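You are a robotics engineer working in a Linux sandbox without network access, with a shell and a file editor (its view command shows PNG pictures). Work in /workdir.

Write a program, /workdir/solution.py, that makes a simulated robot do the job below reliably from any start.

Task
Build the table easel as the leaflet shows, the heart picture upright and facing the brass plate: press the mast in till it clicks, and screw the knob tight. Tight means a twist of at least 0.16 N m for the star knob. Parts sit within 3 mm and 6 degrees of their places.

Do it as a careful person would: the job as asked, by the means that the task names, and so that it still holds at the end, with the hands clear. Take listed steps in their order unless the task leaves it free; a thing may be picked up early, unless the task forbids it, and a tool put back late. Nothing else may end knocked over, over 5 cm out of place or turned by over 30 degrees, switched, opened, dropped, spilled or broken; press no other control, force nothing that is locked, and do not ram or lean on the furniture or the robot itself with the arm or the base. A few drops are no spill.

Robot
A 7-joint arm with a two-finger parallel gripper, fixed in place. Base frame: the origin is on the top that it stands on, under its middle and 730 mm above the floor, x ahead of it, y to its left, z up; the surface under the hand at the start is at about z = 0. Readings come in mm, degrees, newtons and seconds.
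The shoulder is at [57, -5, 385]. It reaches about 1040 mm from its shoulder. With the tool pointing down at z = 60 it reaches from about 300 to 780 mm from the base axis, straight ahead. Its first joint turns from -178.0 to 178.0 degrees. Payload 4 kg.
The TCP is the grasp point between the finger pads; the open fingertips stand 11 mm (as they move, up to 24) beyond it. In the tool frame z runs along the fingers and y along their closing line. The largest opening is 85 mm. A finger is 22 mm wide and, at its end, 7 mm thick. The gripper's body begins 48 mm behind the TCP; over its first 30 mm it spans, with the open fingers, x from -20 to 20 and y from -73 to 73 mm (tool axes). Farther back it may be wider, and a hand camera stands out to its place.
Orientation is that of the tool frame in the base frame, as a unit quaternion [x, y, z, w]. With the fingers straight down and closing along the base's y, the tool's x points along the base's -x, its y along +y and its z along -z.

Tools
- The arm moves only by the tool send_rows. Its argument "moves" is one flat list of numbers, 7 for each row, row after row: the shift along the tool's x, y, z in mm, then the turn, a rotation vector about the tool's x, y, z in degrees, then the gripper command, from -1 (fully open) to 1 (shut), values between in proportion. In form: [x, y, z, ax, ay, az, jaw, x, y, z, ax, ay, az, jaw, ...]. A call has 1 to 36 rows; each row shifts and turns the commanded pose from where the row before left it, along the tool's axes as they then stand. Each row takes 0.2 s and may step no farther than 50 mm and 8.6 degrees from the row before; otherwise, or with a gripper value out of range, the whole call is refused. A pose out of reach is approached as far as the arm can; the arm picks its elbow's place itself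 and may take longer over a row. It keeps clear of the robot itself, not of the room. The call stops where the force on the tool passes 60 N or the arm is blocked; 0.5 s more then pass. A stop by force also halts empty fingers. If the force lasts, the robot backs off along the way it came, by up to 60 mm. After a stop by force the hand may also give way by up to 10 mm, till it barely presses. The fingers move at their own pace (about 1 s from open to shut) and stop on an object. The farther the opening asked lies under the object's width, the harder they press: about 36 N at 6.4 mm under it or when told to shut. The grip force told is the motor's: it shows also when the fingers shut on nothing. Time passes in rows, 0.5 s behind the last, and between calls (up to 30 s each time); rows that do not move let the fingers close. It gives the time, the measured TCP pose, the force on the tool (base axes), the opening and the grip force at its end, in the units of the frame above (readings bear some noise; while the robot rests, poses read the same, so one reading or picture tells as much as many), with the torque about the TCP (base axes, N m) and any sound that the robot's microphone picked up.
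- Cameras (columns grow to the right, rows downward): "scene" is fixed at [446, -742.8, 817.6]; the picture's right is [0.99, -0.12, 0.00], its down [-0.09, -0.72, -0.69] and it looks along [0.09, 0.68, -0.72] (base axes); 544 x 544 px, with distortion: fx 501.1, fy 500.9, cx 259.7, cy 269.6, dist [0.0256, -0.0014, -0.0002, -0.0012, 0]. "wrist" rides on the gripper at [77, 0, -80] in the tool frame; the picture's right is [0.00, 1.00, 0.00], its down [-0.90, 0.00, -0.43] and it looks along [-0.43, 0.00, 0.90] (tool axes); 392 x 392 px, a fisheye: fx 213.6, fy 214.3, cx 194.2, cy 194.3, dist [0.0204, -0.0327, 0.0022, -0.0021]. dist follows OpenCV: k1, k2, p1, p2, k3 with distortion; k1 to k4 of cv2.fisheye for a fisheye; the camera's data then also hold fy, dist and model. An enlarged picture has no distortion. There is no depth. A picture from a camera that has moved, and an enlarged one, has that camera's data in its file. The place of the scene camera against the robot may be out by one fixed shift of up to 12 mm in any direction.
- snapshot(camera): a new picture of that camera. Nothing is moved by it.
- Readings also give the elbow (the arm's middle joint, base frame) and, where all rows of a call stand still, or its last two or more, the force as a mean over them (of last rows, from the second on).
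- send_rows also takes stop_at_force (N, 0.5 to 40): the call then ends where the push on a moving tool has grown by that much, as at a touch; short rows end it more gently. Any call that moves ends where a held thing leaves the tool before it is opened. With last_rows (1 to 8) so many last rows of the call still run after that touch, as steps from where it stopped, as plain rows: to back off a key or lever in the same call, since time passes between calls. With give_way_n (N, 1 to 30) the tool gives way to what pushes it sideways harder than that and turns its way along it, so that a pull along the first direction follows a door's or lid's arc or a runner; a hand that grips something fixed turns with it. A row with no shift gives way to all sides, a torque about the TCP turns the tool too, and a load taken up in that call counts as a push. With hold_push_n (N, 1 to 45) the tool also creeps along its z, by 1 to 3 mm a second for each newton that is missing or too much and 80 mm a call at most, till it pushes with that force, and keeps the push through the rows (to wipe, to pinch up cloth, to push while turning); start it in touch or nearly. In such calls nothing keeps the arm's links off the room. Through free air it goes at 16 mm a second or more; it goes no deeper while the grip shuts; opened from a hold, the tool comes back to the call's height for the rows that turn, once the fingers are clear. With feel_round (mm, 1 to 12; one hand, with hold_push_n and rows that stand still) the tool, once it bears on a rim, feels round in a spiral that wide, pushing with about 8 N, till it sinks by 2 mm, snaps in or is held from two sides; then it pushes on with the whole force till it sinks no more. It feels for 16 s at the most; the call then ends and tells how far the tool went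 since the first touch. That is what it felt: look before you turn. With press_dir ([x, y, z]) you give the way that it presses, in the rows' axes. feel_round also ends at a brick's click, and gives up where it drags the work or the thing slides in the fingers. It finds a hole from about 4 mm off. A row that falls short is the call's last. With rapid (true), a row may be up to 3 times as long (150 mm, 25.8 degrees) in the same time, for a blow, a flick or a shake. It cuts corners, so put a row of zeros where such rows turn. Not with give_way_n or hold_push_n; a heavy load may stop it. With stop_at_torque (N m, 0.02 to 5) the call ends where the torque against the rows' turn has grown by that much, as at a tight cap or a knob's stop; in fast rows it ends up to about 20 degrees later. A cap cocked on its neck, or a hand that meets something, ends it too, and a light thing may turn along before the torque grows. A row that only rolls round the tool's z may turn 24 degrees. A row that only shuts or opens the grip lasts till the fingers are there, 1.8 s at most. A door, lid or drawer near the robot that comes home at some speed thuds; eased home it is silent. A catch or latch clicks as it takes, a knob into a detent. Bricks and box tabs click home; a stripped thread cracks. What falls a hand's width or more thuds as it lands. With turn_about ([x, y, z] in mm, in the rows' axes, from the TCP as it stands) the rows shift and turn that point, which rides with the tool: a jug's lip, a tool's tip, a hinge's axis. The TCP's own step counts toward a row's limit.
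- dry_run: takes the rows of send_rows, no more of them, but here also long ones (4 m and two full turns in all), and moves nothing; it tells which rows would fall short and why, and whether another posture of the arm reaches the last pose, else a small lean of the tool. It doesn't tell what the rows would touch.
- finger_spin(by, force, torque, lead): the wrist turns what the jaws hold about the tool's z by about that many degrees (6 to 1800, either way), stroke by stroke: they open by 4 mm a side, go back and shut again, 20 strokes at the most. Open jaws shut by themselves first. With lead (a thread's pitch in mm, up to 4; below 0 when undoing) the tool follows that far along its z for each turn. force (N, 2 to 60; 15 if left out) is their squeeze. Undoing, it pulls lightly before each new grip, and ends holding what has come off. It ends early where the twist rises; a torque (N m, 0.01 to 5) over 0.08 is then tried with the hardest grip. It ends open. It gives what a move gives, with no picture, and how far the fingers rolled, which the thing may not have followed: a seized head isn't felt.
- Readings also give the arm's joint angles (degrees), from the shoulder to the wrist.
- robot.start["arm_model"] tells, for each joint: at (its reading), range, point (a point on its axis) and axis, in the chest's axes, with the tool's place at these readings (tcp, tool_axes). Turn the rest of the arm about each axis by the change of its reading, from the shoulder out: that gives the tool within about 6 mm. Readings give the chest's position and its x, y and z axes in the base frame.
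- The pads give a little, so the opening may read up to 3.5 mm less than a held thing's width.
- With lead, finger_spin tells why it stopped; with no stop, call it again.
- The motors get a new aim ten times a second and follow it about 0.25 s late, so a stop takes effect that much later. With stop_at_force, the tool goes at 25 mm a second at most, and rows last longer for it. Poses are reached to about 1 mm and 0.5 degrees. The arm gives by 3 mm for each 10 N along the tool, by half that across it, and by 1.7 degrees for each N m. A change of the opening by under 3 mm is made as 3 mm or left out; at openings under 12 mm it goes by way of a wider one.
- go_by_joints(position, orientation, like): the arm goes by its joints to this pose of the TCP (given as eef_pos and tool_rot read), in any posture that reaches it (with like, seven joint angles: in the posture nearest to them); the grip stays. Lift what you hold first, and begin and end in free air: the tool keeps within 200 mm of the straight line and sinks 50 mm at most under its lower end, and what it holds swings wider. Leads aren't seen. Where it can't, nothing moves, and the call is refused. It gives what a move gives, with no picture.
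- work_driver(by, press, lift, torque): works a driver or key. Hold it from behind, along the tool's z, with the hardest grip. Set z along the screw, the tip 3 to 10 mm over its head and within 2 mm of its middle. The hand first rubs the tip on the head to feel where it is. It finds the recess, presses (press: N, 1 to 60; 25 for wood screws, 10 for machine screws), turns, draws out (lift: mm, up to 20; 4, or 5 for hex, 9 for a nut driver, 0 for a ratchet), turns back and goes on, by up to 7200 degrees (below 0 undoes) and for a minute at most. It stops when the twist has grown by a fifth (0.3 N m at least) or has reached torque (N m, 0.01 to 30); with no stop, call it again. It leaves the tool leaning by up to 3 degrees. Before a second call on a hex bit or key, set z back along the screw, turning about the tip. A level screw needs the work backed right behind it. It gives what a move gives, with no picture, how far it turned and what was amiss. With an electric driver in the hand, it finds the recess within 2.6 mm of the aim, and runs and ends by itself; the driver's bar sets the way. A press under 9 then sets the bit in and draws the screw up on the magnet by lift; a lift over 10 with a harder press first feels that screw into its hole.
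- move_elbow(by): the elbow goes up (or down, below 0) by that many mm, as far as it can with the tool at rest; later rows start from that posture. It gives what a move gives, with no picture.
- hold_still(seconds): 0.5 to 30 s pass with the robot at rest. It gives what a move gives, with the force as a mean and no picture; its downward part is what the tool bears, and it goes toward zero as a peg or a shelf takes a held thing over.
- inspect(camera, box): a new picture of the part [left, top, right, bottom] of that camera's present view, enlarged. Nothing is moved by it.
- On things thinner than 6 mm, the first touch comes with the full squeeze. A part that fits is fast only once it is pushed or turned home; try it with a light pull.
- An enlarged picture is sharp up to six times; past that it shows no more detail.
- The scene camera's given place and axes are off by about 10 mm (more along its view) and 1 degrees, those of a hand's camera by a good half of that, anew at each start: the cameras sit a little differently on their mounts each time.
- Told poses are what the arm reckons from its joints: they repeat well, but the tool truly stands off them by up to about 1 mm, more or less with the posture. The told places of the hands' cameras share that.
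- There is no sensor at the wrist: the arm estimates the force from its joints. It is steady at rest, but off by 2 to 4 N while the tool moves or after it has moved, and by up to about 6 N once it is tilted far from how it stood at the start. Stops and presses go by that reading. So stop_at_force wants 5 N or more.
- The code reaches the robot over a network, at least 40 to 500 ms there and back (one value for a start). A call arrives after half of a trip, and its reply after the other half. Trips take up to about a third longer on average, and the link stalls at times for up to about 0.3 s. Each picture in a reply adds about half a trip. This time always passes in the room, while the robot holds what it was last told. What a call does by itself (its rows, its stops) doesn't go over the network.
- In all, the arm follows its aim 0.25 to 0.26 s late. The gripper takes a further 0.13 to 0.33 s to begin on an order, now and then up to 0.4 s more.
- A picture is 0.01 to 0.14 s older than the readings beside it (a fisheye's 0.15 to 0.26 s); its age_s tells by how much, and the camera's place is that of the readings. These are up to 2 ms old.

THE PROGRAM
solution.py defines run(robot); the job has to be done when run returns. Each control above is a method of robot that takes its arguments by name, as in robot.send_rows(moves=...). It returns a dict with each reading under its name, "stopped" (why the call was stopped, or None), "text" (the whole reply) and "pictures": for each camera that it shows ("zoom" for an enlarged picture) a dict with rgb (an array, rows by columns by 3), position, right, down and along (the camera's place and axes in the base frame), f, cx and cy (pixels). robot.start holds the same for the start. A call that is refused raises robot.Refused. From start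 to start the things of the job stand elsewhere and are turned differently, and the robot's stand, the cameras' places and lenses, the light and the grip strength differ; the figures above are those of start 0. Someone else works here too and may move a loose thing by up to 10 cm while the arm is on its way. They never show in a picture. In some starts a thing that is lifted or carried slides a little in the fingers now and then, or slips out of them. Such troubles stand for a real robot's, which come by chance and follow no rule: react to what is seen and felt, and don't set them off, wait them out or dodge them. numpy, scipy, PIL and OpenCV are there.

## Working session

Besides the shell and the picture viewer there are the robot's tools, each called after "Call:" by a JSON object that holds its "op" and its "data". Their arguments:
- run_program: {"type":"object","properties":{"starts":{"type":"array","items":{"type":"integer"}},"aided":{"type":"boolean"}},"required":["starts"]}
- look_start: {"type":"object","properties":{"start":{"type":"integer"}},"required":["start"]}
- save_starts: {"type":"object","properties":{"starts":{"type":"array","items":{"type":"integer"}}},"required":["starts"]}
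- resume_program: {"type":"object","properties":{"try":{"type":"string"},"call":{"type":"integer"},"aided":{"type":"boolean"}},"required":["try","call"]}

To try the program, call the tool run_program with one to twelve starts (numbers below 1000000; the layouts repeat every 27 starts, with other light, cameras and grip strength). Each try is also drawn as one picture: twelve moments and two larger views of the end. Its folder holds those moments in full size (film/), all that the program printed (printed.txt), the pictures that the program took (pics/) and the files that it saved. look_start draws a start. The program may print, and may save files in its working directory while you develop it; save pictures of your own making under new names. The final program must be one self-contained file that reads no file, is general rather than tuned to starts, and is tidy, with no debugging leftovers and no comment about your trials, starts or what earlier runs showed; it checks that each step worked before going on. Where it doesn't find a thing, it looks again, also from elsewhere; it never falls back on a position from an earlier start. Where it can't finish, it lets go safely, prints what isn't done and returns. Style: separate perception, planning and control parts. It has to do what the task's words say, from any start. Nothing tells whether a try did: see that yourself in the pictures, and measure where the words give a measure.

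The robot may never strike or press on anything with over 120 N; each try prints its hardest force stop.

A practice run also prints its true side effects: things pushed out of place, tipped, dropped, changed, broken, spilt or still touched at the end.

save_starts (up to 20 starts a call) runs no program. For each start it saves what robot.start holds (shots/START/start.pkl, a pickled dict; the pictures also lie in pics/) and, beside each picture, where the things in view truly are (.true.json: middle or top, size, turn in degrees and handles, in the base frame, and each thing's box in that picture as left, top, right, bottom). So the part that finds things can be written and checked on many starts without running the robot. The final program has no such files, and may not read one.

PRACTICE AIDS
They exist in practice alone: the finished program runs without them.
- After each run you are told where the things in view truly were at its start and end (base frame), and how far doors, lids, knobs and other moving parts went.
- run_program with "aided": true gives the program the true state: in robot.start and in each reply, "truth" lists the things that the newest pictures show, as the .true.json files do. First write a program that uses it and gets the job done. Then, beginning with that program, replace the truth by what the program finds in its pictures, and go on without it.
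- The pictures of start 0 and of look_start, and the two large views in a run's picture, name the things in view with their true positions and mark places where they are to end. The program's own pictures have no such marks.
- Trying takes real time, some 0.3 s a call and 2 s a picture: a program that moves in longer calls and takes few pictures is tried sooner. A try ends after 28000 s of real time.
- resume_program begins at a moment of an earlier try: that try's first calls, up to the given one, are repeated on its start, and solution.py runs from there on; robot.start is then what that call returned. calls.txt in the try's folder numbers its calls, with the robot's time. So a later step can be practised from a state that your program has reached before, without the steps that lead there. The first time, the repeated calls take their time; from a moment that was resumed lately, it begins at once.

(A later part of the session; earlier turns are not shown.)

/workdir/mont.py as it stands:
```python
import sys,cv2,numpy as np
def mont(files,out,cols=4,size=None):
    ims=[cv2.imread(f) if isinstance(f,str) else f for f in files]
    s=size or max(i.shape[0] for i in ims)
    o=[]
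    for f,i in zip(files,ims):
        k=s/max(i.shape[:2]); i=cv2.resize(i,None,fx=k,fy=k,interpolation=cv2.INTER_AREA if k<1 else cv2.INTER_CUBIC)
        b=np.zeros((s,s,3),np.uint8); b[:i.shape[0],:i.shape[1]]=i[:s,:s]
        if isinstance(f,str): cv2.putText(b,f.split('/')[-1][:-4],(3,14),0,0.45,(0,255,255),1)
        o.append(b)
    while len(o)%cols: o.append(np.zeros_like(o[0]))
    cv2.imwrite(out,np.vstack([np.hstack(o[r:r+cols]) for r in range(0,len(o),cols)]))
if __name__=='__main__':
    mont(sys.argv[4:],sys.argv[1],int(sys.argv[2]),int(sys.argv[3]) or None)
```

View /workdir/v/a.png

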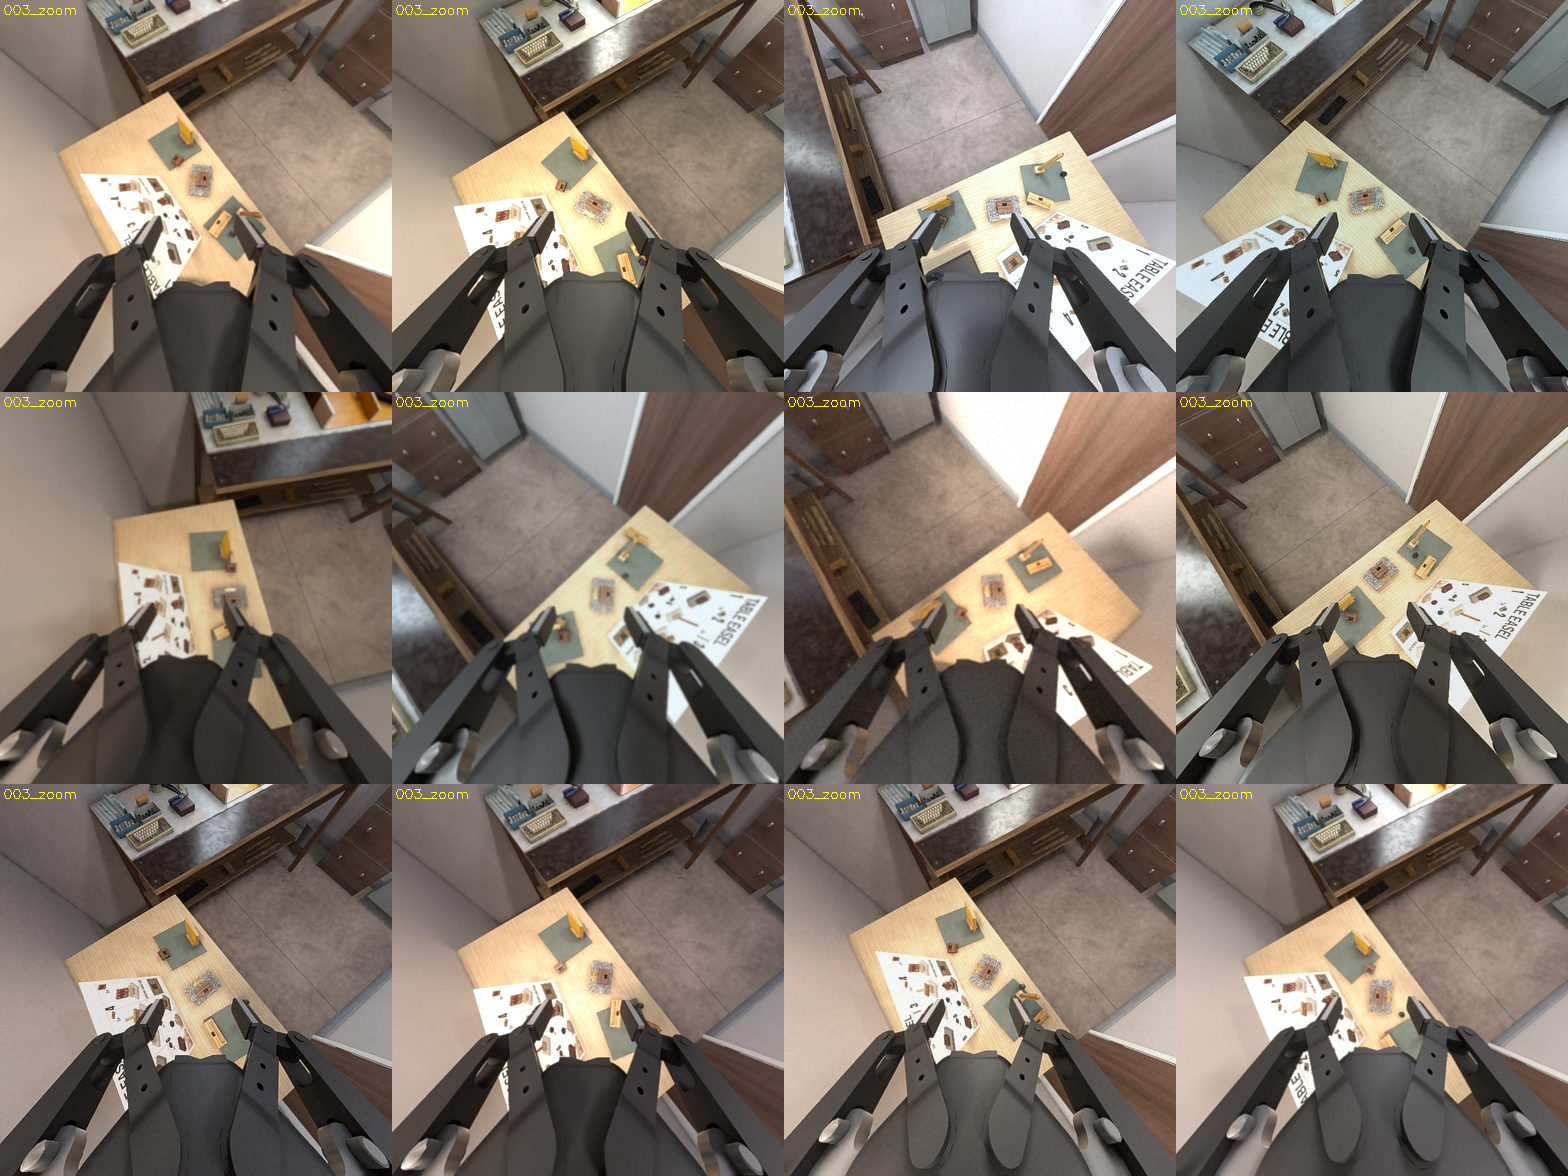

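```bash
cd /workdir; ls; ls runs; cat src/a_base.py; cat src/d_arm.py
```

```text
D.pkl
D2.pkl
D3.pkl
cal.py
dev_motion.py
dev_phys.py
dims.py
dims2.py
dims3.py
explore_common.py
hand_view.py
mont.py
pics
runs
shots
solution.py
src
start0
t.py
v
002_start0
004_start0
005_start11
006_start0
007_start0
008_start0
009_start0
010_start13
010_start14
010_start15
010_start2
010_start21
010_start22
010_start24
010_start3
010_start34
010_start39
010_start5
010_start9
"""Builds the table easel: mast, ledge, heart picture, top holder and star knob, in this order.

Lengths are in mm and angles in degrees; poses are 4 x 4 matrices in the base frame.
"""
import itertools

import cv2
import numpy as np
from scipy.spatial.transform import Rotation

# ======================================================================================
# Geometry
# ======================================================================================

X, Y, Z = np.eye(3)


def unit(v):
    v = np.asarray(v, float)
    return v / np.maximum(np.linalg.norm(v, axis=-1, keepdims=True), 1e-12)


def pose(rotation=np.eye(3), position=(0, 0, 0)):
    rotation, position = np.asarray(rotation, float), np.asarray(position, float)
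    out = np.zeros(np.broadcast_shapes(rotation.shape[:-2], position.shape[:-1]) + (4, 4))
    out[..., :3, :3], out[..., :3, 3], out[..., 3, 3] = rotation, position, 1
    return out


def shift(x=0.0, y=0.0, z=0.0):
    return pose(position=(x, y, z))


def turn(axis, degrees):
    vectors = np.multiply.outer(np.asarray(degrees, float), axis)
    return pose(Rotation.from_rotvec(vectors, degrees=True).as_matrix())


def from_vector(v):
    """The pose for a shift and a rotation vector."""
    v = np.asarray(v, float)
    return pose(Rotation.from_rotvec(v[..., 3:], degrees=True).as_matrix(), v[..., :3])


def to_vector(t):
    return np.concatenate([t[..., :3, 3], Rotation.from_matrix(t[..., :3, :3]).as_rotvec(degrees=True)], -1)


def inverse(t):
    back = np.swapaxes(t[..., :3, :3], -1, -2)
    return pose(back, -(back @ t[..., :3, 3:])[..., 0])


def apply(t, points):
    """Carries points by one pose, or by each of a stack of poses."""
    points = np.asarray(points, float)
    if points.ndim == 1:
        return t[..., :3, :3] @ points + t[..., :3, 3]
    return points @ np.swapaxes(t[..., :3, :3], -1, -2) + t[..., None, :3, 3]


def gap(a, b):
    """The distance and the angle between two poses."""
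    v = to_vector(inverse(a) @ b)
    return np.linalg.norm(v[..., :3], axis=-1), np.linalg.norm(v[..., 3:], axis=-1)


def angle(a, b):
    return np.degrees(np.arccos(np.clip(np.sum(unit(a) * unit(b), -1), -1, 1)))


def heading(degrees):
    return np.array([np.cos(np.radians(degrees)), np.sin(np.radians(degrees)), 0.0])


def azimuth(v):
    return np.degrees(np.arctan2(v[..., 1], v[..., 0]))


def frame(z, y, origin=(0, 0, 0)):
    """The pose with this z axis and, as nearly as can be, this y axis."""
    z = unit(z)
    x = unit(np.cross(y, z))
    return pose(np.stack([x, np.cross(z, x), z], -1), origin)


def between(a, b, parts):
    """Poses on the straight way from a to b."""
    parts = np.asarray(parts, float)[:, None]
    return a @ from_vector(parts * to_vector(inverse(a) @ b))


class Arm:
    """Forward and inverse kinematics, from the model that the robot gives of itself."""

    def __init__(self, start):
        model, chest = start["arm_model"], np.array(start["chest position"])
        self.points, self.axes = np.array(model["point"]) + chest, unit(model["axis"])
        self.tool = pose(Rotation.from_matrix(np.array(model["tool_axes"]).T).as_matrix(), model["tcp"] + chest)
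        self.limits = np.array(model["range"])
        points, axes, self.tool = (v[0] for v in self.chain(-np.array([model["at"]])))
        self.points, self.axes = points, axes
        self.upper, self.fore = np.diff(points[[1, 3, 5], 2])
        self.wrist = self.tool[2, 3] - points[5, 2]
        self.shoulder = np.array([*points[0, :2], points[1, 2]])

    def chain(self, q):
        """Each joint's point and axis, and the tool's pose, for a stack of postures."""
        t, points, axes = np.tile(np.eye(4), (len(q), 1, 1)), [], []
        for point, axis, value in zip(self.points, self.axes, q.T):
            points.append(apply(t, point))
            axes.append(t[:, :3, :3] @ axis)
            step = turn(axis, value)
            step[:, :3, 3] = point - step[:, :3, :3] @ point
            t = t @ step
        return np.stack(points, 1), np.stack(axes, 1), t @ self.tool

    def guess(self, tools):
        """Postures with the elbow up, for an arm without sideways offsets."""
        reach = tools[:, :3, 3] - self.wrist * tools[:, :3, 2] - self.shoulder
        cosine = (np.sum(reach ** 2, 1) - self.upper ** 2 - self.fore ** 2) / (2 * self.upper * self.fore)
        elbow = np.arccos(np.clip(cosine, -0.9, 0.99))
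        pitch = np.arctan2(np.hypot(reach[:, 0], reach[:, 1]), reach[:, 2])
        pitch -= np.arctan2(self.fore * np.sin(elbow), self.upper + self.fore * np.cos(elbow))
        q = np.zeros((len(tools), 7))
        q[:, 0], q[:, 1], q[:, 3] = azimuth(reach), np.degrees(pitch), np.degrees(elbow)
        m = inverse(turn(Z, q[:, 0]) @ turn(Y, q[:, 1] + q[:, 3])) @ tools @ inverse(self.tool)
        q[:, 4] = -np.degrees(np.arctan2(m[:, 1, 2], m[:, 0, 2]))
        q[:, 5] = np.degrees(np.arccos(np.clip(m[:, 2, 2], -1, 1)))
        q[:, 6] = -np.degrees(np.arctan2(m[:, 2, 1], -m[:, 2, 0]))
        return q

    def solve(self, tools, swivel=0.0):
        """Postures for a stack of tool poses, and how many degrees each has to spare (below 0: none)."""
        q = self.guess(tools)
        q[:, 2] = swivel
        free = [0, 1, 3, 4, 5, 6]
        for _ in range(8):
            points, axes, now = self.chain(q)
            error = np.c_[tools[:, :3, 3] - now[:, :3, 3], 5 * to_vector(tools @ inverse(now))[:, 3:]]
            slope = np.concatenate([np.radians(np.cross(axes, now[:, None, :3, 3] - points)), 5 * axes], 2)[:, free]
            step = np.linalg.solve(slope @ slope.swapaxes(1, 2) + 0.01 * np.eye(6), slope @ error[..., None])[..., 0]
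            q[:, free] += step / np.maximum(1, np.abs(step).max(1, keepdims=True) / 25)
        q = (q + 180) % 360 - 180
        spare = np.minimum(q - self.limits[:, 0], self.limits[:, 1] - q).min(1)
        spare = np.minimum(spare, np.minimum(q[:, 3] - 14, q[:, 5] - 8))
        return q, np.where(np.linalg.norm(error, axis=1) < 1, spare, -99)
```

```bash
cd /workdir; cat dims.py; cat dev_motion.py; cat solution.py
```

```text
exec(open('src/a_base.py').read())
import pickle,sys
from scipy.optimize import least_squares
from mont import mont
np.set_printoptions(precision=2,suppress=True,linewidth=170)
log,things,mount=pickle.load(open('runs/006_start0/views.pkl','rb'))
def rect(x0,x1,y0,y1,z):
    c=np.array([[x0,y0,z],[x1,y0,z],[x1,y1,z],[x0,y1,z]],float); return list(np.stack([c,np.roll(c,-1,0)],1))
def boxe(x0,x1,y0,y1,z0,z1,top=True,bottom=True):
    a,b=rect(x0,x1,y0,y1,z0),rect(x0,x1,y0,y1,z1)
    return (a if bottom else [])+(b if top else [])+[np.array([p[0],q[0]]) for p,q in zip(a,b)]
def ring(b,h):
    x0,x1,y0,y1,z0,z1=b; a0,a1,b0,b1=h
    return [(x0,a0,y0,y1,z0,z1),(a1,x1,y0,y1,z0,z1),(x0,x1,y0,b0,z0,z1),(x0,x1,b1,y1,z0,z1)]
def hidden(solids,eye,P,shrink=0.35):
    B=np.array(solids,float); lo,hi=B[:,::2]+shrink,B[:,1::2]-shrink
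    d=(P-eye)[:,None]; d=np.where(np.abs(d)<1e-9,1e-9,d)
    a,b=(lo-eye)/d,(hi-eye)/d
    n,f=np.minimum(a,b).max(2),np.maximum(a,b).min(2)
    return ((n<f)&(n<1)&(f>0)).any(1)
class V:
    def __init__(s,c):
        s.c=c; s.told=pose(np.c_[c['right'],c['down'],c['along']],c['position'])
        x=cv2.GaussianBlur(c['rgb'].astype('f4'),(0,0),0.7)
        s.f=np.dstack([x.mean(2),1.5*(x[...,0]-x[...,1]),1.5*(x[...,1]-x[...,2])])
    def px(s,d): return np.stack([s.c['cx']+s.c['f']*d[...,0]/d[...,2],s.c['cy']+s.c['f']*d[...,1]/d[...,2]],-1)
def samples(E,solids,rel,v,step=9):
    L=np.linalg.norm(np.diff(v.px(apply(rel,E.reshape(-1,3))).reshape(-1,2,2),axis=1)[:,0],axis=1)
    n=np.clip(np.round(L/step),0,150).astype(int)
    i=np.repeat(np.arange(len(E)),n); t=np.concatenate([(np.arange(k)+.5)/k for k in n if k])
    P=E[i,0]+(E[i,1]-E[i,0])*t[:,None]; u=v.px(apply(rel,P))
    tg=unit(v.px(apply(rel,P+0.1*unit(E[i,1]-E[i,0])))-u)
    ok=(u>6).all(1)&(u<385).all(1)&~hidden(solids,inverse(rel)[:3,3],P)
    return i[ok],t[ok],u[ok],tg[ok]
def measure(v,u,tg,sig):
    nr=tg@[[0,1],[-1,0]]; off=np.arange(-np.ceil(2.5*sig)-1,np.ceil(2.5*sig)+1.1,.5)
    g=u[:,None,None]+off[None,:,None,None]*nr[:,None,None]+np.arange(-4,5,1.)[None,None,:,None]*tg[:,None,None]
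    g=g.reshape(len(u),-1,2).astype('f4')
    p=cv2.remap(v.f,g[...,0],g[...,1],cv2.INTER_LINEAR,borderMode=cv2.BORDER_REPLICATE).reshape(len(u),len(off),9,3).mean(2)
    s=np.linalg.norm(np.gradient(p,axis=1),axis=2)*2/(p[...,0].mean(1,keepdims=True)+30)
    pk=(s[:,1:-1]>=s[:,:-2])&(s[:,1:-1]>s[:,2:])
    k=np.argmax(pk*np.sqrt(s[:,1:-1])*np.exp(-.5*(off[1:-1]/sig)**2),1)+1; r=np.arange(len(u))
    a,b,c=s[r,k-1],s[r,k],s[r,k+1]
    d=off[k]+.5*np.clip(.5*(a-c)/np.minimum(a-2*b+c,-1e-9),-.5,.5)
    return u+nr*d[:,None],nr,np.clip(b/0.03,0,1)*pk[r,k-1]
def adjust(tags,model,dims,fixed,T0,D0,freeD,sigs=(12,8,5,3,2,1.5,1.2),out='v/a.png',per=0.5,cols=4):
    vs=[V(l[1]) for l in log if l[0] in tags]
    names=[k for k in dims if k not in fixed]
    x=np.r_[np.zeros(12+6*len(vs)),[dims[k] for k in names]]; x0=x.copy()
    def un(x):
        d=dict(dims); d.update(zip(names,x[12+6*len(vs):])); E,S=model(type('D',(),d))
        T=T0@from_vector(x[:6]); D=D0@from_vector(x[6:12])
        return np.array(E),S,[inverse(v.told@D@from_vector(x[12+6*j:18+6*j]))@T for j,v in enumerate(vs)],T,D,d
    for n,sig in enumerate(sigs):
        E,S,rels,*_=un(x); M=[]
        for v,rel in zip(vs,rels):
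            i,t,u,tg=samples(E,S,rel,v); M.append((i,t)+measure(v,u,tg,sig))
        pr=np.r_[[10,10,10,3,3,3],np.array([5,5,5,1,1,1])*(1 if freeD else 1e-3),np.tile(np.array([1,1,1,.1,.1,.1])*per,len(vs)),np.full(len(names),3 if sig<6 else .1)]
        def res(x):
            E,S,rels,*_=un(x); o=[]
            for v,rel,(i,t,m,nr,w) in zip(vs,rels,M):
                e=((v.px(apply(rel,E[i,0]+(E[i,1]-E[i,0])*t[:,None]))-m)*nr).sum(1); c=sig*.6
                o.append(w*np.sign(e)*c*np.sqrt(np.log1p((e/c)**2)))
            return np.r_[np.concatenate(o),(x-x0)/pr]
        r=least_squares(res,x,max_nfev=6); x=r.x
    E,S,rels,T,D,d=un(x)
    print('rms',np.sqrt(np.mean(r.fun**2)).round(2),'T',T[:3,3],Rotation.from_matrix(T[:3,:3]).as_euler('ZYX',degrees=True),'D',to_vector(D)); print({k:round(float(v),2) for k,v in d.items()})
    print('per view',x[12:12+6*len(vs)].reshape(-1,6).std(0))
    ims=[]
    for v,rel in zip(vs,rels):
        im=cv2.resize((255*(v.c['rgb'][:,:,::-1]/255.)**.75).astype('u1'),None,fx=1.5,fy=1.5,interpolation=cv2.INTER_CUBIC)
        for p in samples(E,S,rel,v,5)[2]: cv2.circle(im,tuple(np.round(((p+.5)*1.5-.5)*16).astype(int)),10,(0,255,0),-1,cv2.LINE_AA,4)
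        ims.append(im)
    mont(ims[:6],out,3)
    return T,D,d
def truth(n): t=things[n]; return shift(*t['centre'][:2],t['foot_top_z'][0])@turn(Z,t['yaw'])
def foot(d):
    slab=(-d.sx,d.sx,-d.sy,d.sy,0,d.sz); blk=(-d.bx,d.bx,d.by0,d.by1,d.sz,d.bz)
    E=boxe(*slab)+boxe(*blk)+rect(-d.px,d.px,d.py0,d.py1,d.sz+.6)+rect(-d.hx,d.hx,d.hy-d.hw,d.hy+d.hw,d.bz)+rect(-d.ix,d.ix,d.hy-d.iw,d.hy+d.iw,d.bz-d.ch)
    return E,[slab]+ring(blk,(-d.hx+.5,d.hx-.5,d.hy-d.hw+.5,d.hy+d.hw-.5))
if __name__=='__main__':
    T,D,d=adjust(['easel foot'],foot,dict(sx=90,sy=60,sz=24,bx=42,by0=-22,by1=38,bz=52,px=30,py0=-48,py1=-32,hx=13.5,hw=9.5,hy=20,ix=11.3,iw=7.3,ch=2.5),['bz','sx','sy'],truth('easel foot'),np.eye(4),True,sigs=(14,14,10,8,5,5,4,3,2,1.5,1.2))
    pickle.dump(D,open('D.pkl','wb'))

import pickle
def fingertip(opening): return 24 - 57.15 + np.sqrt(57.15**2 - (opening/2 - 5.6)**2)
def skin(box, spacing):
    lo,hi=np.array(box[::2],float),np.array(box[1::2],float)
    g=np.stack(np.meshgrid(*[np.linspace(a,b,int(np.ceil((b-a)/spacing))+1) for a,b in zip(lo,hi)]),-1).reshape(-1,3)
    return g[((g==lo)|(g==hi)).any(1)]
def hand_points(w):
    tip,i=fingertip(w),w/2
    f=np.vstack([skin(b,12) for b in [(-11,11,i,i+14,tip-38,tip),(-19,19,0,75,-95,tip-42)]])
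    return np.vstack([f,f*[1,-1,1]]+[skin(b,15) for b in [(-57,-32,-18,18,-125,-86),(62,100,-15,15,-121,-87),(34,81,-48,48,-173,-142),(-42,42,-42,42,-350,-100)]])
class Dev:
    def __init__(s,robot):
        s.robot=robot; s.arm=Arm(robot.start); s.r=robot.start; s.log=[]
        c=robot.start['pictures']['wrist']
        s.mount=inverse(s.tool())@pose(np.c_[c['right'],c['down'],c['along']],c['position']); s.cam=c
        s.things={}; s.note(robot.start); s.hand=hand_points(85)
    def note(s,r):
        for t in r.get('truth',[]): s.things[t['name']]=t
    def tool(s): return pose(Rotation.from_quat(s.r['tool_rot']).as_matrix(),s.r['eef_pos'])
    def q(s): return np.array(s.r['joint angles'])
    def clear(s,T):
        P=apply(T,s.hand).reshape(-1,3); d=P[:,2].min()-9
        bs=[(t['centre'],t['yaw'],t['size']) for t in s.things.values()]+[((0,0,130),0,(330,330,260))]
        for c,y,sz in bs:
            L=np.abs(apply(inverse(shift(*c)@turn(Z,y)),P))-np.array(sz)/2
            d=min(d,np.linalg.norm(np.maximum(L,0),axis=1).min())
        return d
    def leg(s,a,b):
        return s.clear(s.arm.chain(a+(b-a)*np.linspace(0,1,int(np.abs(b-a).max()/3)+2)[1:,None])[2])>8
    def ups(s,q):
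        T=s.arm.chain(q[None])[2][0]; out=[q]
        for h in (60,140,220):
            for pull in (0,.5):
                v=T[:2,3]-[60,0]; v=v/np.linalg.norm(v)*(480-np.linalg.norm(v))*pull
                u,sp=s.arm.solve((shift(*v,h)@T)[None],q[2])
                if sp[0]>2: out.append(u[0])
        return out
    def go(s,T):
        for sw in (0,20,-20):
            q,sp=s.arm.solve(T[None],sw); q=q[0]
            if sp[0]>3: break
        else: return False
        if s.clear(T[None])<12: return False
        q0=s.q()
        P=sorted(itertools.product(s.ups(q0),s.ups(q)),key=lambda p:sum(np.linalg.norm(x) for x in (p[0]-q0,p[1]-p[0],q-p[1])))
        for a,b in P:
            if s.leg(q0,a) and s.leg(a,b) and s.leg(b,q): break
        else: return False
        for w in [x for x in (a,b) if x is not q0 and x is not q]+[q]:
            W=T if w is q else s.arm.chain(w[None])[2][0]
            try: s.r=s.robot.go_by_joints(position=W[:3,3].tolist(),orientation=Rotation.from_matrix(W[:3,:3]).as_quat().tolist(),like=w.tolist())
            except s.robot.Refused as e: print('refused',e); return False
        s.r=s.robot.hold_still(seconds=0.5)
        return True
    def viewpose(s,pt,az,el,D,roll=0):
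        d=heading(az)*np.cos(np.radians(el))+Z*np.sin(np.radians(el))
        z=-d; x=np.cross(Z,heading(az))*-1; C=frame(z,np.cross(z,x),np.array(pt)+d*D)@turn(Z,roll)
        T=C@inverse(s.mount)
        return T
    def zoom(s,pt,half,tag=''):
        c=s.cam; d=apply(inverse(s.tool()@s.mount),np.array(pt,float))
        th=np.arctan2(np.hypot(d[0],d[1]),d[2]); n=np.hypot(d[0],d[1])+1e-9
        u=c['cx']+c['f']*th*d[0]/n; v=c['cy']+c['fy']*th*d[1]/n
        h=max(33,c['f']*np.arctan(half/np.linalg.norm(d)))
        z=s.robot.inspect(camera='wrist',box=[int(round(np.clip(x,0,392))) for x in (u-h,v-h,u+h,v+h)])
        s.note(z); s.log.append((tag,z['pictures']['zoom'],s.tool(),s.r['gripper_width'],s.q())); return z
    def save(s): pickle.dump((s.log,s.things,s.mount),open('views.pkl','wb'))
"""Builds the table easel: mast, ledge, heart picture, top holder and star knob, in this order.

Lengths are in mm and angles in degrees; poses are 4 x 4 matrices in the base frame.
"""
import itertools

import cv2
import numpy as np
from scipy.spatial.transform import Rotation

# ======================================================================================
# Geometry
# ======================================================================================

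X, Y, Z = np.eye(3)


def unit(v):
    v = np.asarray(v, float)
    return v / np.maximum(np.linalg.norm(v, axis=-1, keepdims=True), 1e-12)


def pose(rotation=np.eye(3), position=(0, 0, 0)):
    rotation, position = np.asarray(rotation, float), np.asarray(position, float)
    out = np.zeros(np.broadcast_shapes(rotation.shape[:-2], position.shape[:-1]) + (4, 4))
    out[..., :3, :3], out[..., :3, 3], out[..., 3, 3] = rotation, position, 1
    return out


def shift(x=0.0, y=0.0, z=0.0):
    return pose(position=(x, y, z))


def turn(axis, degrees):
    vectors = np.multiply.outer(np.asarray(degrees, float), axis)
    return pose(Rotation.from_rotvec(vectors, degrees=True).as_matrix())


def from_vector(v):
    """The pose for a shift and a rotation vector."""
    v = np.asarray(v, float)
    return pose(Rotation.from_rotvec(v[..., 3:], degrees=True).as_matrix(), v[..., :3])


def to_vector(t):
    return np.concatenate([t[..., :3, 3], Rotation.from_matrix(t[..., :3, :3]).as_rotvec(degrees=True)], -1)


def inverse(t):
    back = np.swapaxes(t[..., :3, :3], -1, -2)
    return pose(back, -(back @ t[..., :3, 3:])[..., 0])


def apply(t, points):
    """Carries points by one pose, or by each of a stack of poses."""
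    points = np.asarray(points, float)
    if points.ndim == 1:
        return t[..., :3, :3] @ points + t[..., :3, 3]
    return points @ np.swapaxes(t[..., :3, :3], -1, -2) + t[..., None, :3, 3]


def gap(a, b):
    """The distance and the angle between two poses."""
    v = to_vector(inverse(a) @ b)
    return np.linalg.norm(v[..., :3], axis=-1), np.linalg.norm(v[..., 3:], axis=-1)


def angle(a, b):
    return np.degrees(np.arccos(np.clip(np.sum(unit(a) * unit(b), -1), -1, 1)))


def heading(degrees):
    return np.array([np.cos(np.radians(degrees)), np.sin(np.radians(degrees)), 0.0])


def azimuth(v):
    return np.degrees(np.arctan2(v[..., 1], v[..., 0]))


def frame(z, y, origin=(0, 0, 0)):
    """The pose with this z axis and, as nearly as can be, this y axis."""
    z = unit(z)
    x = unit(np.cross(y, z))
    return pose(np.stack([x, np.cross(z, x), z], -1), origin)


def between(a, b, parts):
    """Poses on the straight way from a to b."""
    parts = np.asarray(parts, float)[:, None]
    return a @ from_vector(parts * to_vector(inverse(a) @ b))


class Arm:
    """Forward and inverse kinematics, from the model that the robot gives of itself."""

    def __init__(self, start):
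        model, chest = start["arm_model"], np.array(start["chest position"])
        self.points, self.axes = np.array(model["point"]) + chest, unit(model["axis"])
        self.tool = pose(Rotation.from_matrix(np.array(model["tool_axes"]).T).as_matrix(), model["tcp"] + chest)
        self.limits = np.array(model["range"])
        points, axes, self.tool = (v[0] for v in self.chain(-np.array([model["at"]])))
        self.points, self.axes = points, axes
        self.upper, self.fore = np.diff(points[[1, 3, 5], 2])
        self.wrist = self.tool[2, 3] - points[5, 2]
        self.shoulder = np.array([*points[0, :2], points[1, 2]])

    def chain(self, q):
        """Each joint's point and axis, and the tool's pose, for a stack of postures."""
        t, points, axes = np.tile(np.eye(4), (len(q), 1, 1)), [], []
        for point, axis, value in zip(self.points, self.axes, q.T):
            points.append(apply(t, point))
            axes.append(t[:, :3, :3] @ axis)
            step = turn(axis, value)
            step[:, :3, 3] = point - step[:, :3, :3] @ point
            t = t @ step
        return np.stack(points, 1), np.stack(axes, 1), t @ self.tool

    def guess(self, tools):
        """Postures with the elbow up, for an arm without sideways offsets."""
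        reach = tools[:, :3, 3] - self.wrist * tools[:, :3, 2] - self.shoulder
        cosine = (np.sum(reach ** 2, 1) - self.upper ** 2 - self.fore ** 2) / (2 * self.upper * self.fore)
        elbow = np.arccos(np.clip(cosine, -0.9, 0.99))
        pitch = np.arctan2(np.hypot(reach[:, 0], reach[:, 1]), reach[:, 2])
        pitch -= np.arctan2(self.fore * np.sin(elbow), self.upper + self.fore * np.cos(elbow))
        q = np.zeros((len(tools), 7))
        q[:, 0], q[:, 1], q[:, 3] = azimuth(reach), np.degrees(pitch), np.degrees(elbow)
        m = inverse(turn(Z, q[:, 0]) @ turn(Y, q[:, 1] + q[:, 3])) @ tools @ inverse(self.tool)
        q[:, 4] = -np.degrees(np.arctan2(m[:, 1, 2], m[:, 0, 2]))
        q[:, 5] = np.degrees(np.arccos(np.clip(m[:, 2, 2], -1, 1)))
        q[:, 6] = -np.degrees(np.arctan2(m[:, 2, 1], -m[:, 2, 0]))
        return q

    def solve(self, tools, swivel=0.0):
        """Postures for a stack of tool poses, and how many degrees each has to spare (below 0: none)."""
        q = self.guess(tools)
        q[:, 2] = swivel
        free = [0, 1, 3, 4, 5, 6]
        for _ in range(8):
            points, axes, now = self.chain(q)
            error = np.c_[tools[:, :3, 3] - now[:, :3, 3], 5 * to_vector(tools @ inverse(now))[:, 3:]]
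            slope = np.concatenate([np.radians(np.cross(axes, now[:, None, :3, 3] - points)), 5 * axes], 2)[:, free]
            step = np.linalg.solve(slope @ slope.swapaxes(1, 2) + 0.01 * np.eye(6), slope @ error[..., None])[..., 0]
            q[:, free] += step / np.maximum(1, np.abs(step).max(1, keepdims=True) / 25)
        q = (q + 180) % 360 - 180
        spare = np.minimum(q - self.limits[:, 0], self.limits[:, 1] - q).min(1)
        spare = np.minimum(spare, np.minimum(q[:, 3] - 14, q[:, 5] - 8))
        return q, np.where(np.linalg.norm(error, axis=1) < 1, spare, -99)

import pickle
def fingertip(opening): return 24 - 57.15 + np.sqrt(57.15**2 - (opening/2 - 5.6)**2)
def skin(box, spacing):
    lo,hi=np.array(box[::2],float),np.array(box[1::2],float)
    g=np.stack(np.meshgrid(*[np.linspace(a,b,int(np.ceil((b-a)/spacing))+1) for a,b in zip(lo,hi)]),-1).reshape(-1,3)
    return g[((g==lo)|(g==hi)).any(1)]
def hand_points(w):
    tip,i=fingertip(w),w/2
    f=np.vstack([skin(b,12) for b in [(-11,11,i,i+14,tip-38,tip),(-19,19,0,75,-95,tip-42)]])
    return np.vstack([f,f*[1,-1,1]]+[skin(b,15) for b in [(-57,-32,-18,18,-125,-86),(62,100,-15,15,-121,-87),(34,81,-48,48,-173,-142),(-42,42,-42,42,-350,-100)]])
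class Dev:
    def __init__(s,robot):
        s.robot=robot; s.arm=Arm(robot.start); s.r=robot.start; s.log=[]
        c=robot.start['pictures']['wrist']
        s.mount=inverse(s.tool())@pose(np.c_[c['right'],c['down'],c['along']],c['position']); s.cam=c
        s.things={}; s.note(robot.start); s.hand=hand_points(85)
    def note(s,r):
        for t in r.get('truth',[]): s.things[t['name']]=t
    def tool(s): return pose(Rotation.from_quat(s.r['tool_rot']).as_matrix(),s.r['eef_pos'])
    def q(s): return np.array(s.r['joint angles'])
    def clear(s,T):
        P=apply(T,s.hand).reshape(-1,3); d=P[:,2].min()-9
        bs=[(t['centre'],t['yaw'],t['size']) for t in s.things.values()]+[((0,0,130),0,(330,330,260))]
        for c,y,sz in bs:
            L=np.abs(apply(inverse(shift(*c)@turn(Z,y)),P))-np.array(sz)/2
            d=min(d,np.linalg.norm(np.maximum(L,0),axis=1).min())
        return d
    def leg(s,a,b):
        return s.clear(s.arm.chain(a+(b-a)*np.linspace(0,1,int(np.abs(b-a).max()/3)+2)[1:,None])[2])>8
    def ups(s,q):
        T=s.arm.chain(q[None])[2][0]; out=[q]
        for h in (60,140,220):
            for pull in (0,.5):
                v=T[:2,3]-[60,0]; v=v/np.linalg.norm(v)*(480-np.linalg.norm(v))*pull
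                u,sp=s.arm.solve((shift(*v,h)@T)[None],q[2])
                if sp[0]>2: out.append(u[0])
        return out
    def go(s,T):
        for sw in (0,20,-20):
            q,sp=s.arm.solve(T[None],sw); q=q[0]
            if sp[0]>3: break
        else: return False
        if s.clear(T[None])<12: return False
        q0=s.q()
        P=sorted(itertools.product(s.ups(q0),s.ups(q)),key=lambda p:sum(np.linalg.norm(x) for x in (p[0]-q0,p[1]-p[0],q-p[1])))
        for a,b in P:
            if s.leg(q0,a) and s.leg(a,b) and s.leg(b,q): break
        else: return False
        for w in [x for x in (a,b) if x is not q0 and x is not q]+[q]:
            W=T if w is q else s.arm.chain(w[None])[2][0]
            try: s.r=s.robot.go_by_joints(position=W[:3,3].tolist(),orientation=Rotation.from_matrix(W[:3,:3]).as_quat().tolist(),like=w.tolist())
            except s.robot.Refused as e: print('refused',e); return False
        s.r=s.robot.hold_still(seconds=0.5)
        return True
    def viewpose(s,pt,az,el,D,roll=0):
        d=heading(az)*np.cos(np.radians(el))+Z*np.sin(np.radians(el))
        z=-d; x=np.cross(Z,heading(az))*-1; C=frame(z,np.cross(z,x),np.array(pt)+d*D)@turn(Z,roll)
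        T=C@inverse(s.mount)
        return T
    def zoom(s,pt,half,tag=''):
        c=s.cam; d=apply(inverse(s.tool()@s.mount),np.array(pt,float))
        th=np.arctan2(np.hypot(d[0],d[1]),d[2]); n=np.hypot(d[0],d[1])+1e-9
        u=c['cx']+c['f']*th*d[0]/n; v=c['cy']+c['fy']*th*d[1]/n
        h=max(33,c['f']*np.arctan(half/np.linalg.norm(d)))
        z=s.robot.inspect(camera='wrist',box=[int(round(np.clip(x,0,392))) for x in (u-h,v-h,u+h,v+h)])
        s.note(z); s.log.append((tag,z['pictures']['zoom'],s.tool(),s.r['gripper_width'],s.q())); return z
    def save(s): pickle.dump((s.log,s.things,s.mount),open('views.pkl','wb'))
def run(robot):
    import time
    t0=time.time()
    d=Dev(robot); c=robot.start['pictures']['scene']
    aim=c['position']-c['along']*c['position'][2]/c['along'][2]
    az=azimuth(aim-[60,0,0]); print('aim',aim,az)
    def box(b,tag):
        z=robot.inspect(camera='wrist',box=b); d.note(z); d.log.append((tag,z['pictures']['zoom'],d.tool(),d.r['gripper_width'],d.q()))
    out=heading(az)
    C=frame(-Z*np.cos(.14)+out*np.sin(.14),-out,np.array([60,0,530])+out*410); T=C@inverse(d.mount)
    q,sp=d.arm.solve(T[None]); print(q,sp,T[:3,3])
    d.r=robot.go_by_joints(position=T[:3,3].tolist(),orientation=Rotation.from_matrix(T[:3,:3]).as_quat().tolist(),like=q[0].tolist())
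    box([25,25,363,363],'wide')
    for b in ([48,48,214,214],[174,48,340,214],[48,174,214,340],[174,174,340,340]): box(b,'tile')
    for n,h in (('easel foot',125),('easel mast',110),('easel ledge',90),('heart picture',100),('top holder',60),('star knob',45)):
        if n in d.things: d.zoom(d.things[n]['centre'],h,n)
    c=d.things['easel foot']['centre'][:2]+[40]; az=azimuth(np.array(c)-[60,0,0])
    for a,e,D in ((0,45,250),(115,66,290),(-115,82,250)):
        for da,de,dD in ((0,0,0),(20,0,0),(-20,0,0),(0,10,40),(0,0,80)):
            if d.go(d.viewpose(c,az+a+da,e+de,D+dD)): d.zoom(c,85,'cal'); break
    d.save(); print(time.time()-t0)
```

```bash
cd /workdir; cat mont.py; python3 -c "
import pickle,numpy as np,cv2
from mont import mont
ims=[]
for s in (2,22,34):
    log,th,m=pickle.load(open(f'runs/010_start{s}/views.pkl','rb'))
    print(s,[(l[0],round(l[1]['f'])) for l in log])
    ims+=[l[1]['rgb'][:,:,::-1] for l in log if l[0]=='tile']
mont(ims,'v/a.png',4)
for k,t in th.items(): print(k,t)
"
```

```text
import sys,cv2,numpy as np
def mont(files,out,cols=4,size=None):
    ims=[cv2.imread(f) if isinstance(f,str) else f for f in files]
    s=size or max(i.shape[0] for i in ims)
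    o=[]
    for f,i in zip(files,ims):
        k=s/max(i.shape[:2]); i=cv2.resize(i,None,fx=k,fy=k,interpolation=cv2.INTER_AREA if k<1 else cv2.INTER_CUBIC)
        b=np.zeros((s,s,3),np.uint8); b[:i.shape[0],:i.shape[1]]=i[:s,:s]
        if isinstance(f,str): cv2.putText(b,f.split('/')[-1][:-4],(3,14),0,0.45,(0,255,255),1)
        o.append(b)
    while len(o)%cols: o.append(np.zeros_like(o[0]))
    cv2.imwrite(out,np.vstack([np.hstack(o[r:r+cols]) for r in range(0,len(o),cols)]))
if __name__=='__main__':
    mont(sys.argv[4:],sys.argv[1],int(sys.argv[2]),int(sys.argv[3]) or None)
2 [('wide', 91), ('tile', 338), ('tile', 339), ('tile', 339), ('tile', 340), ('easel foot', 772), ('easel mast', 545), ('easel ledge', 941), ('heart picture', 760), ('top holder', 942), ('star knob', 761), ('cal', 557), ('cal', 650), ('cal', 557)]
22 [('wide', 91), ('tile', 338), ('tile', 339), ('tile', 339), ('tile', 340), ('easel foot', 756), ('easel mast', 679), ('easel ledge', 754), ('heart picture', 716), ('top holder', 878), ('star knob', 1043), ('cal', 557), ('cal', 651), ('cal', 558)]
34 [('wide', 91), ('tile', 338), ('tile', 339), ('tile', 339), ('tile', 340), ('easel foot', 761), ('easel mast', 507), ('easel ledge', 849), ('heart picture', 847), ('top holder', 1020), ('star knob', 884), ('cal', 557), ('cal', 651), ('cal', 556)]
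easel foot {'name': 'easel foot', 'centre': [501.0, 33.0, 26.0], 'size': [180.0, 120.0, 52.0], 'yaw': 138.0, 'tilt': 0, 'foot_top_z': [0.0, 52.0]}
easel ledge {'name': 'easel ledge', 'centre': [283.0, -62.0, 18.0], 'size': [140.0, 53.0, 18.0], 'yaw': 42.0, 'tilt': 0, 'foot_top_z': [9.0, 27.0]}
heart picture {'name': 'heart picture', 'centre': [782.0, 136.0, 68.0], 'size': [117.0, 16.0, 117.0], 'yaw': 40.0, 'tilt': 0, 'foot_top_z': [9.0, 126.0]}
top holder {'name': 'top holder', 'centre': [661.0, 287.0, 18.0], 'size': [56.0, 53.0, 18.0], 'yaw': -137.0, 'tilt': 0, 'foot_top_z': [9.0, 27.0]}
easel mast {'name': 'easel mast', 'centre': [376.0, -210.0, 95.0], 'size': [22.0, 14.0, 172.0], 'yaw': 38.0, 'tilt': 0, 'foot_top_z': [9.0, 181.0]}
star knob {'name': 'star knob', 'centre': [461.0, -213.0, 11.0], 'size': [32.0, 32.0, 21.0], 'yaw': 7.0, 'tilt': 0, 'foot_top_z': [0.0, 21.0]}
easel leaflet {'name': 'easel leaflet', 'centre': [311.0, 234.0, 133.0], 'size': [420.0, 193.0, 265.0], 'yaw': 38.0, 'tilt': 0, 'foot_top_z': [0.0, 265.0]}
picture board {'name': 'picture board', 'centre': [746.0, 211.0, 15.0], 'size': [250.0, 240.0, 29.0], 'yaw': 40.0, 'tilt': 0, 'foot_top_z': [0.0, 29.0]}
mast board {'name': 'mast board', 'centre': [306.0, -169.0, 17.0], 'size': [250.0, 240.0, 33.0], 'yaw': 38.0, 'tilt': 0, 'foot_top_z': [0.0, 33.0]}
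```

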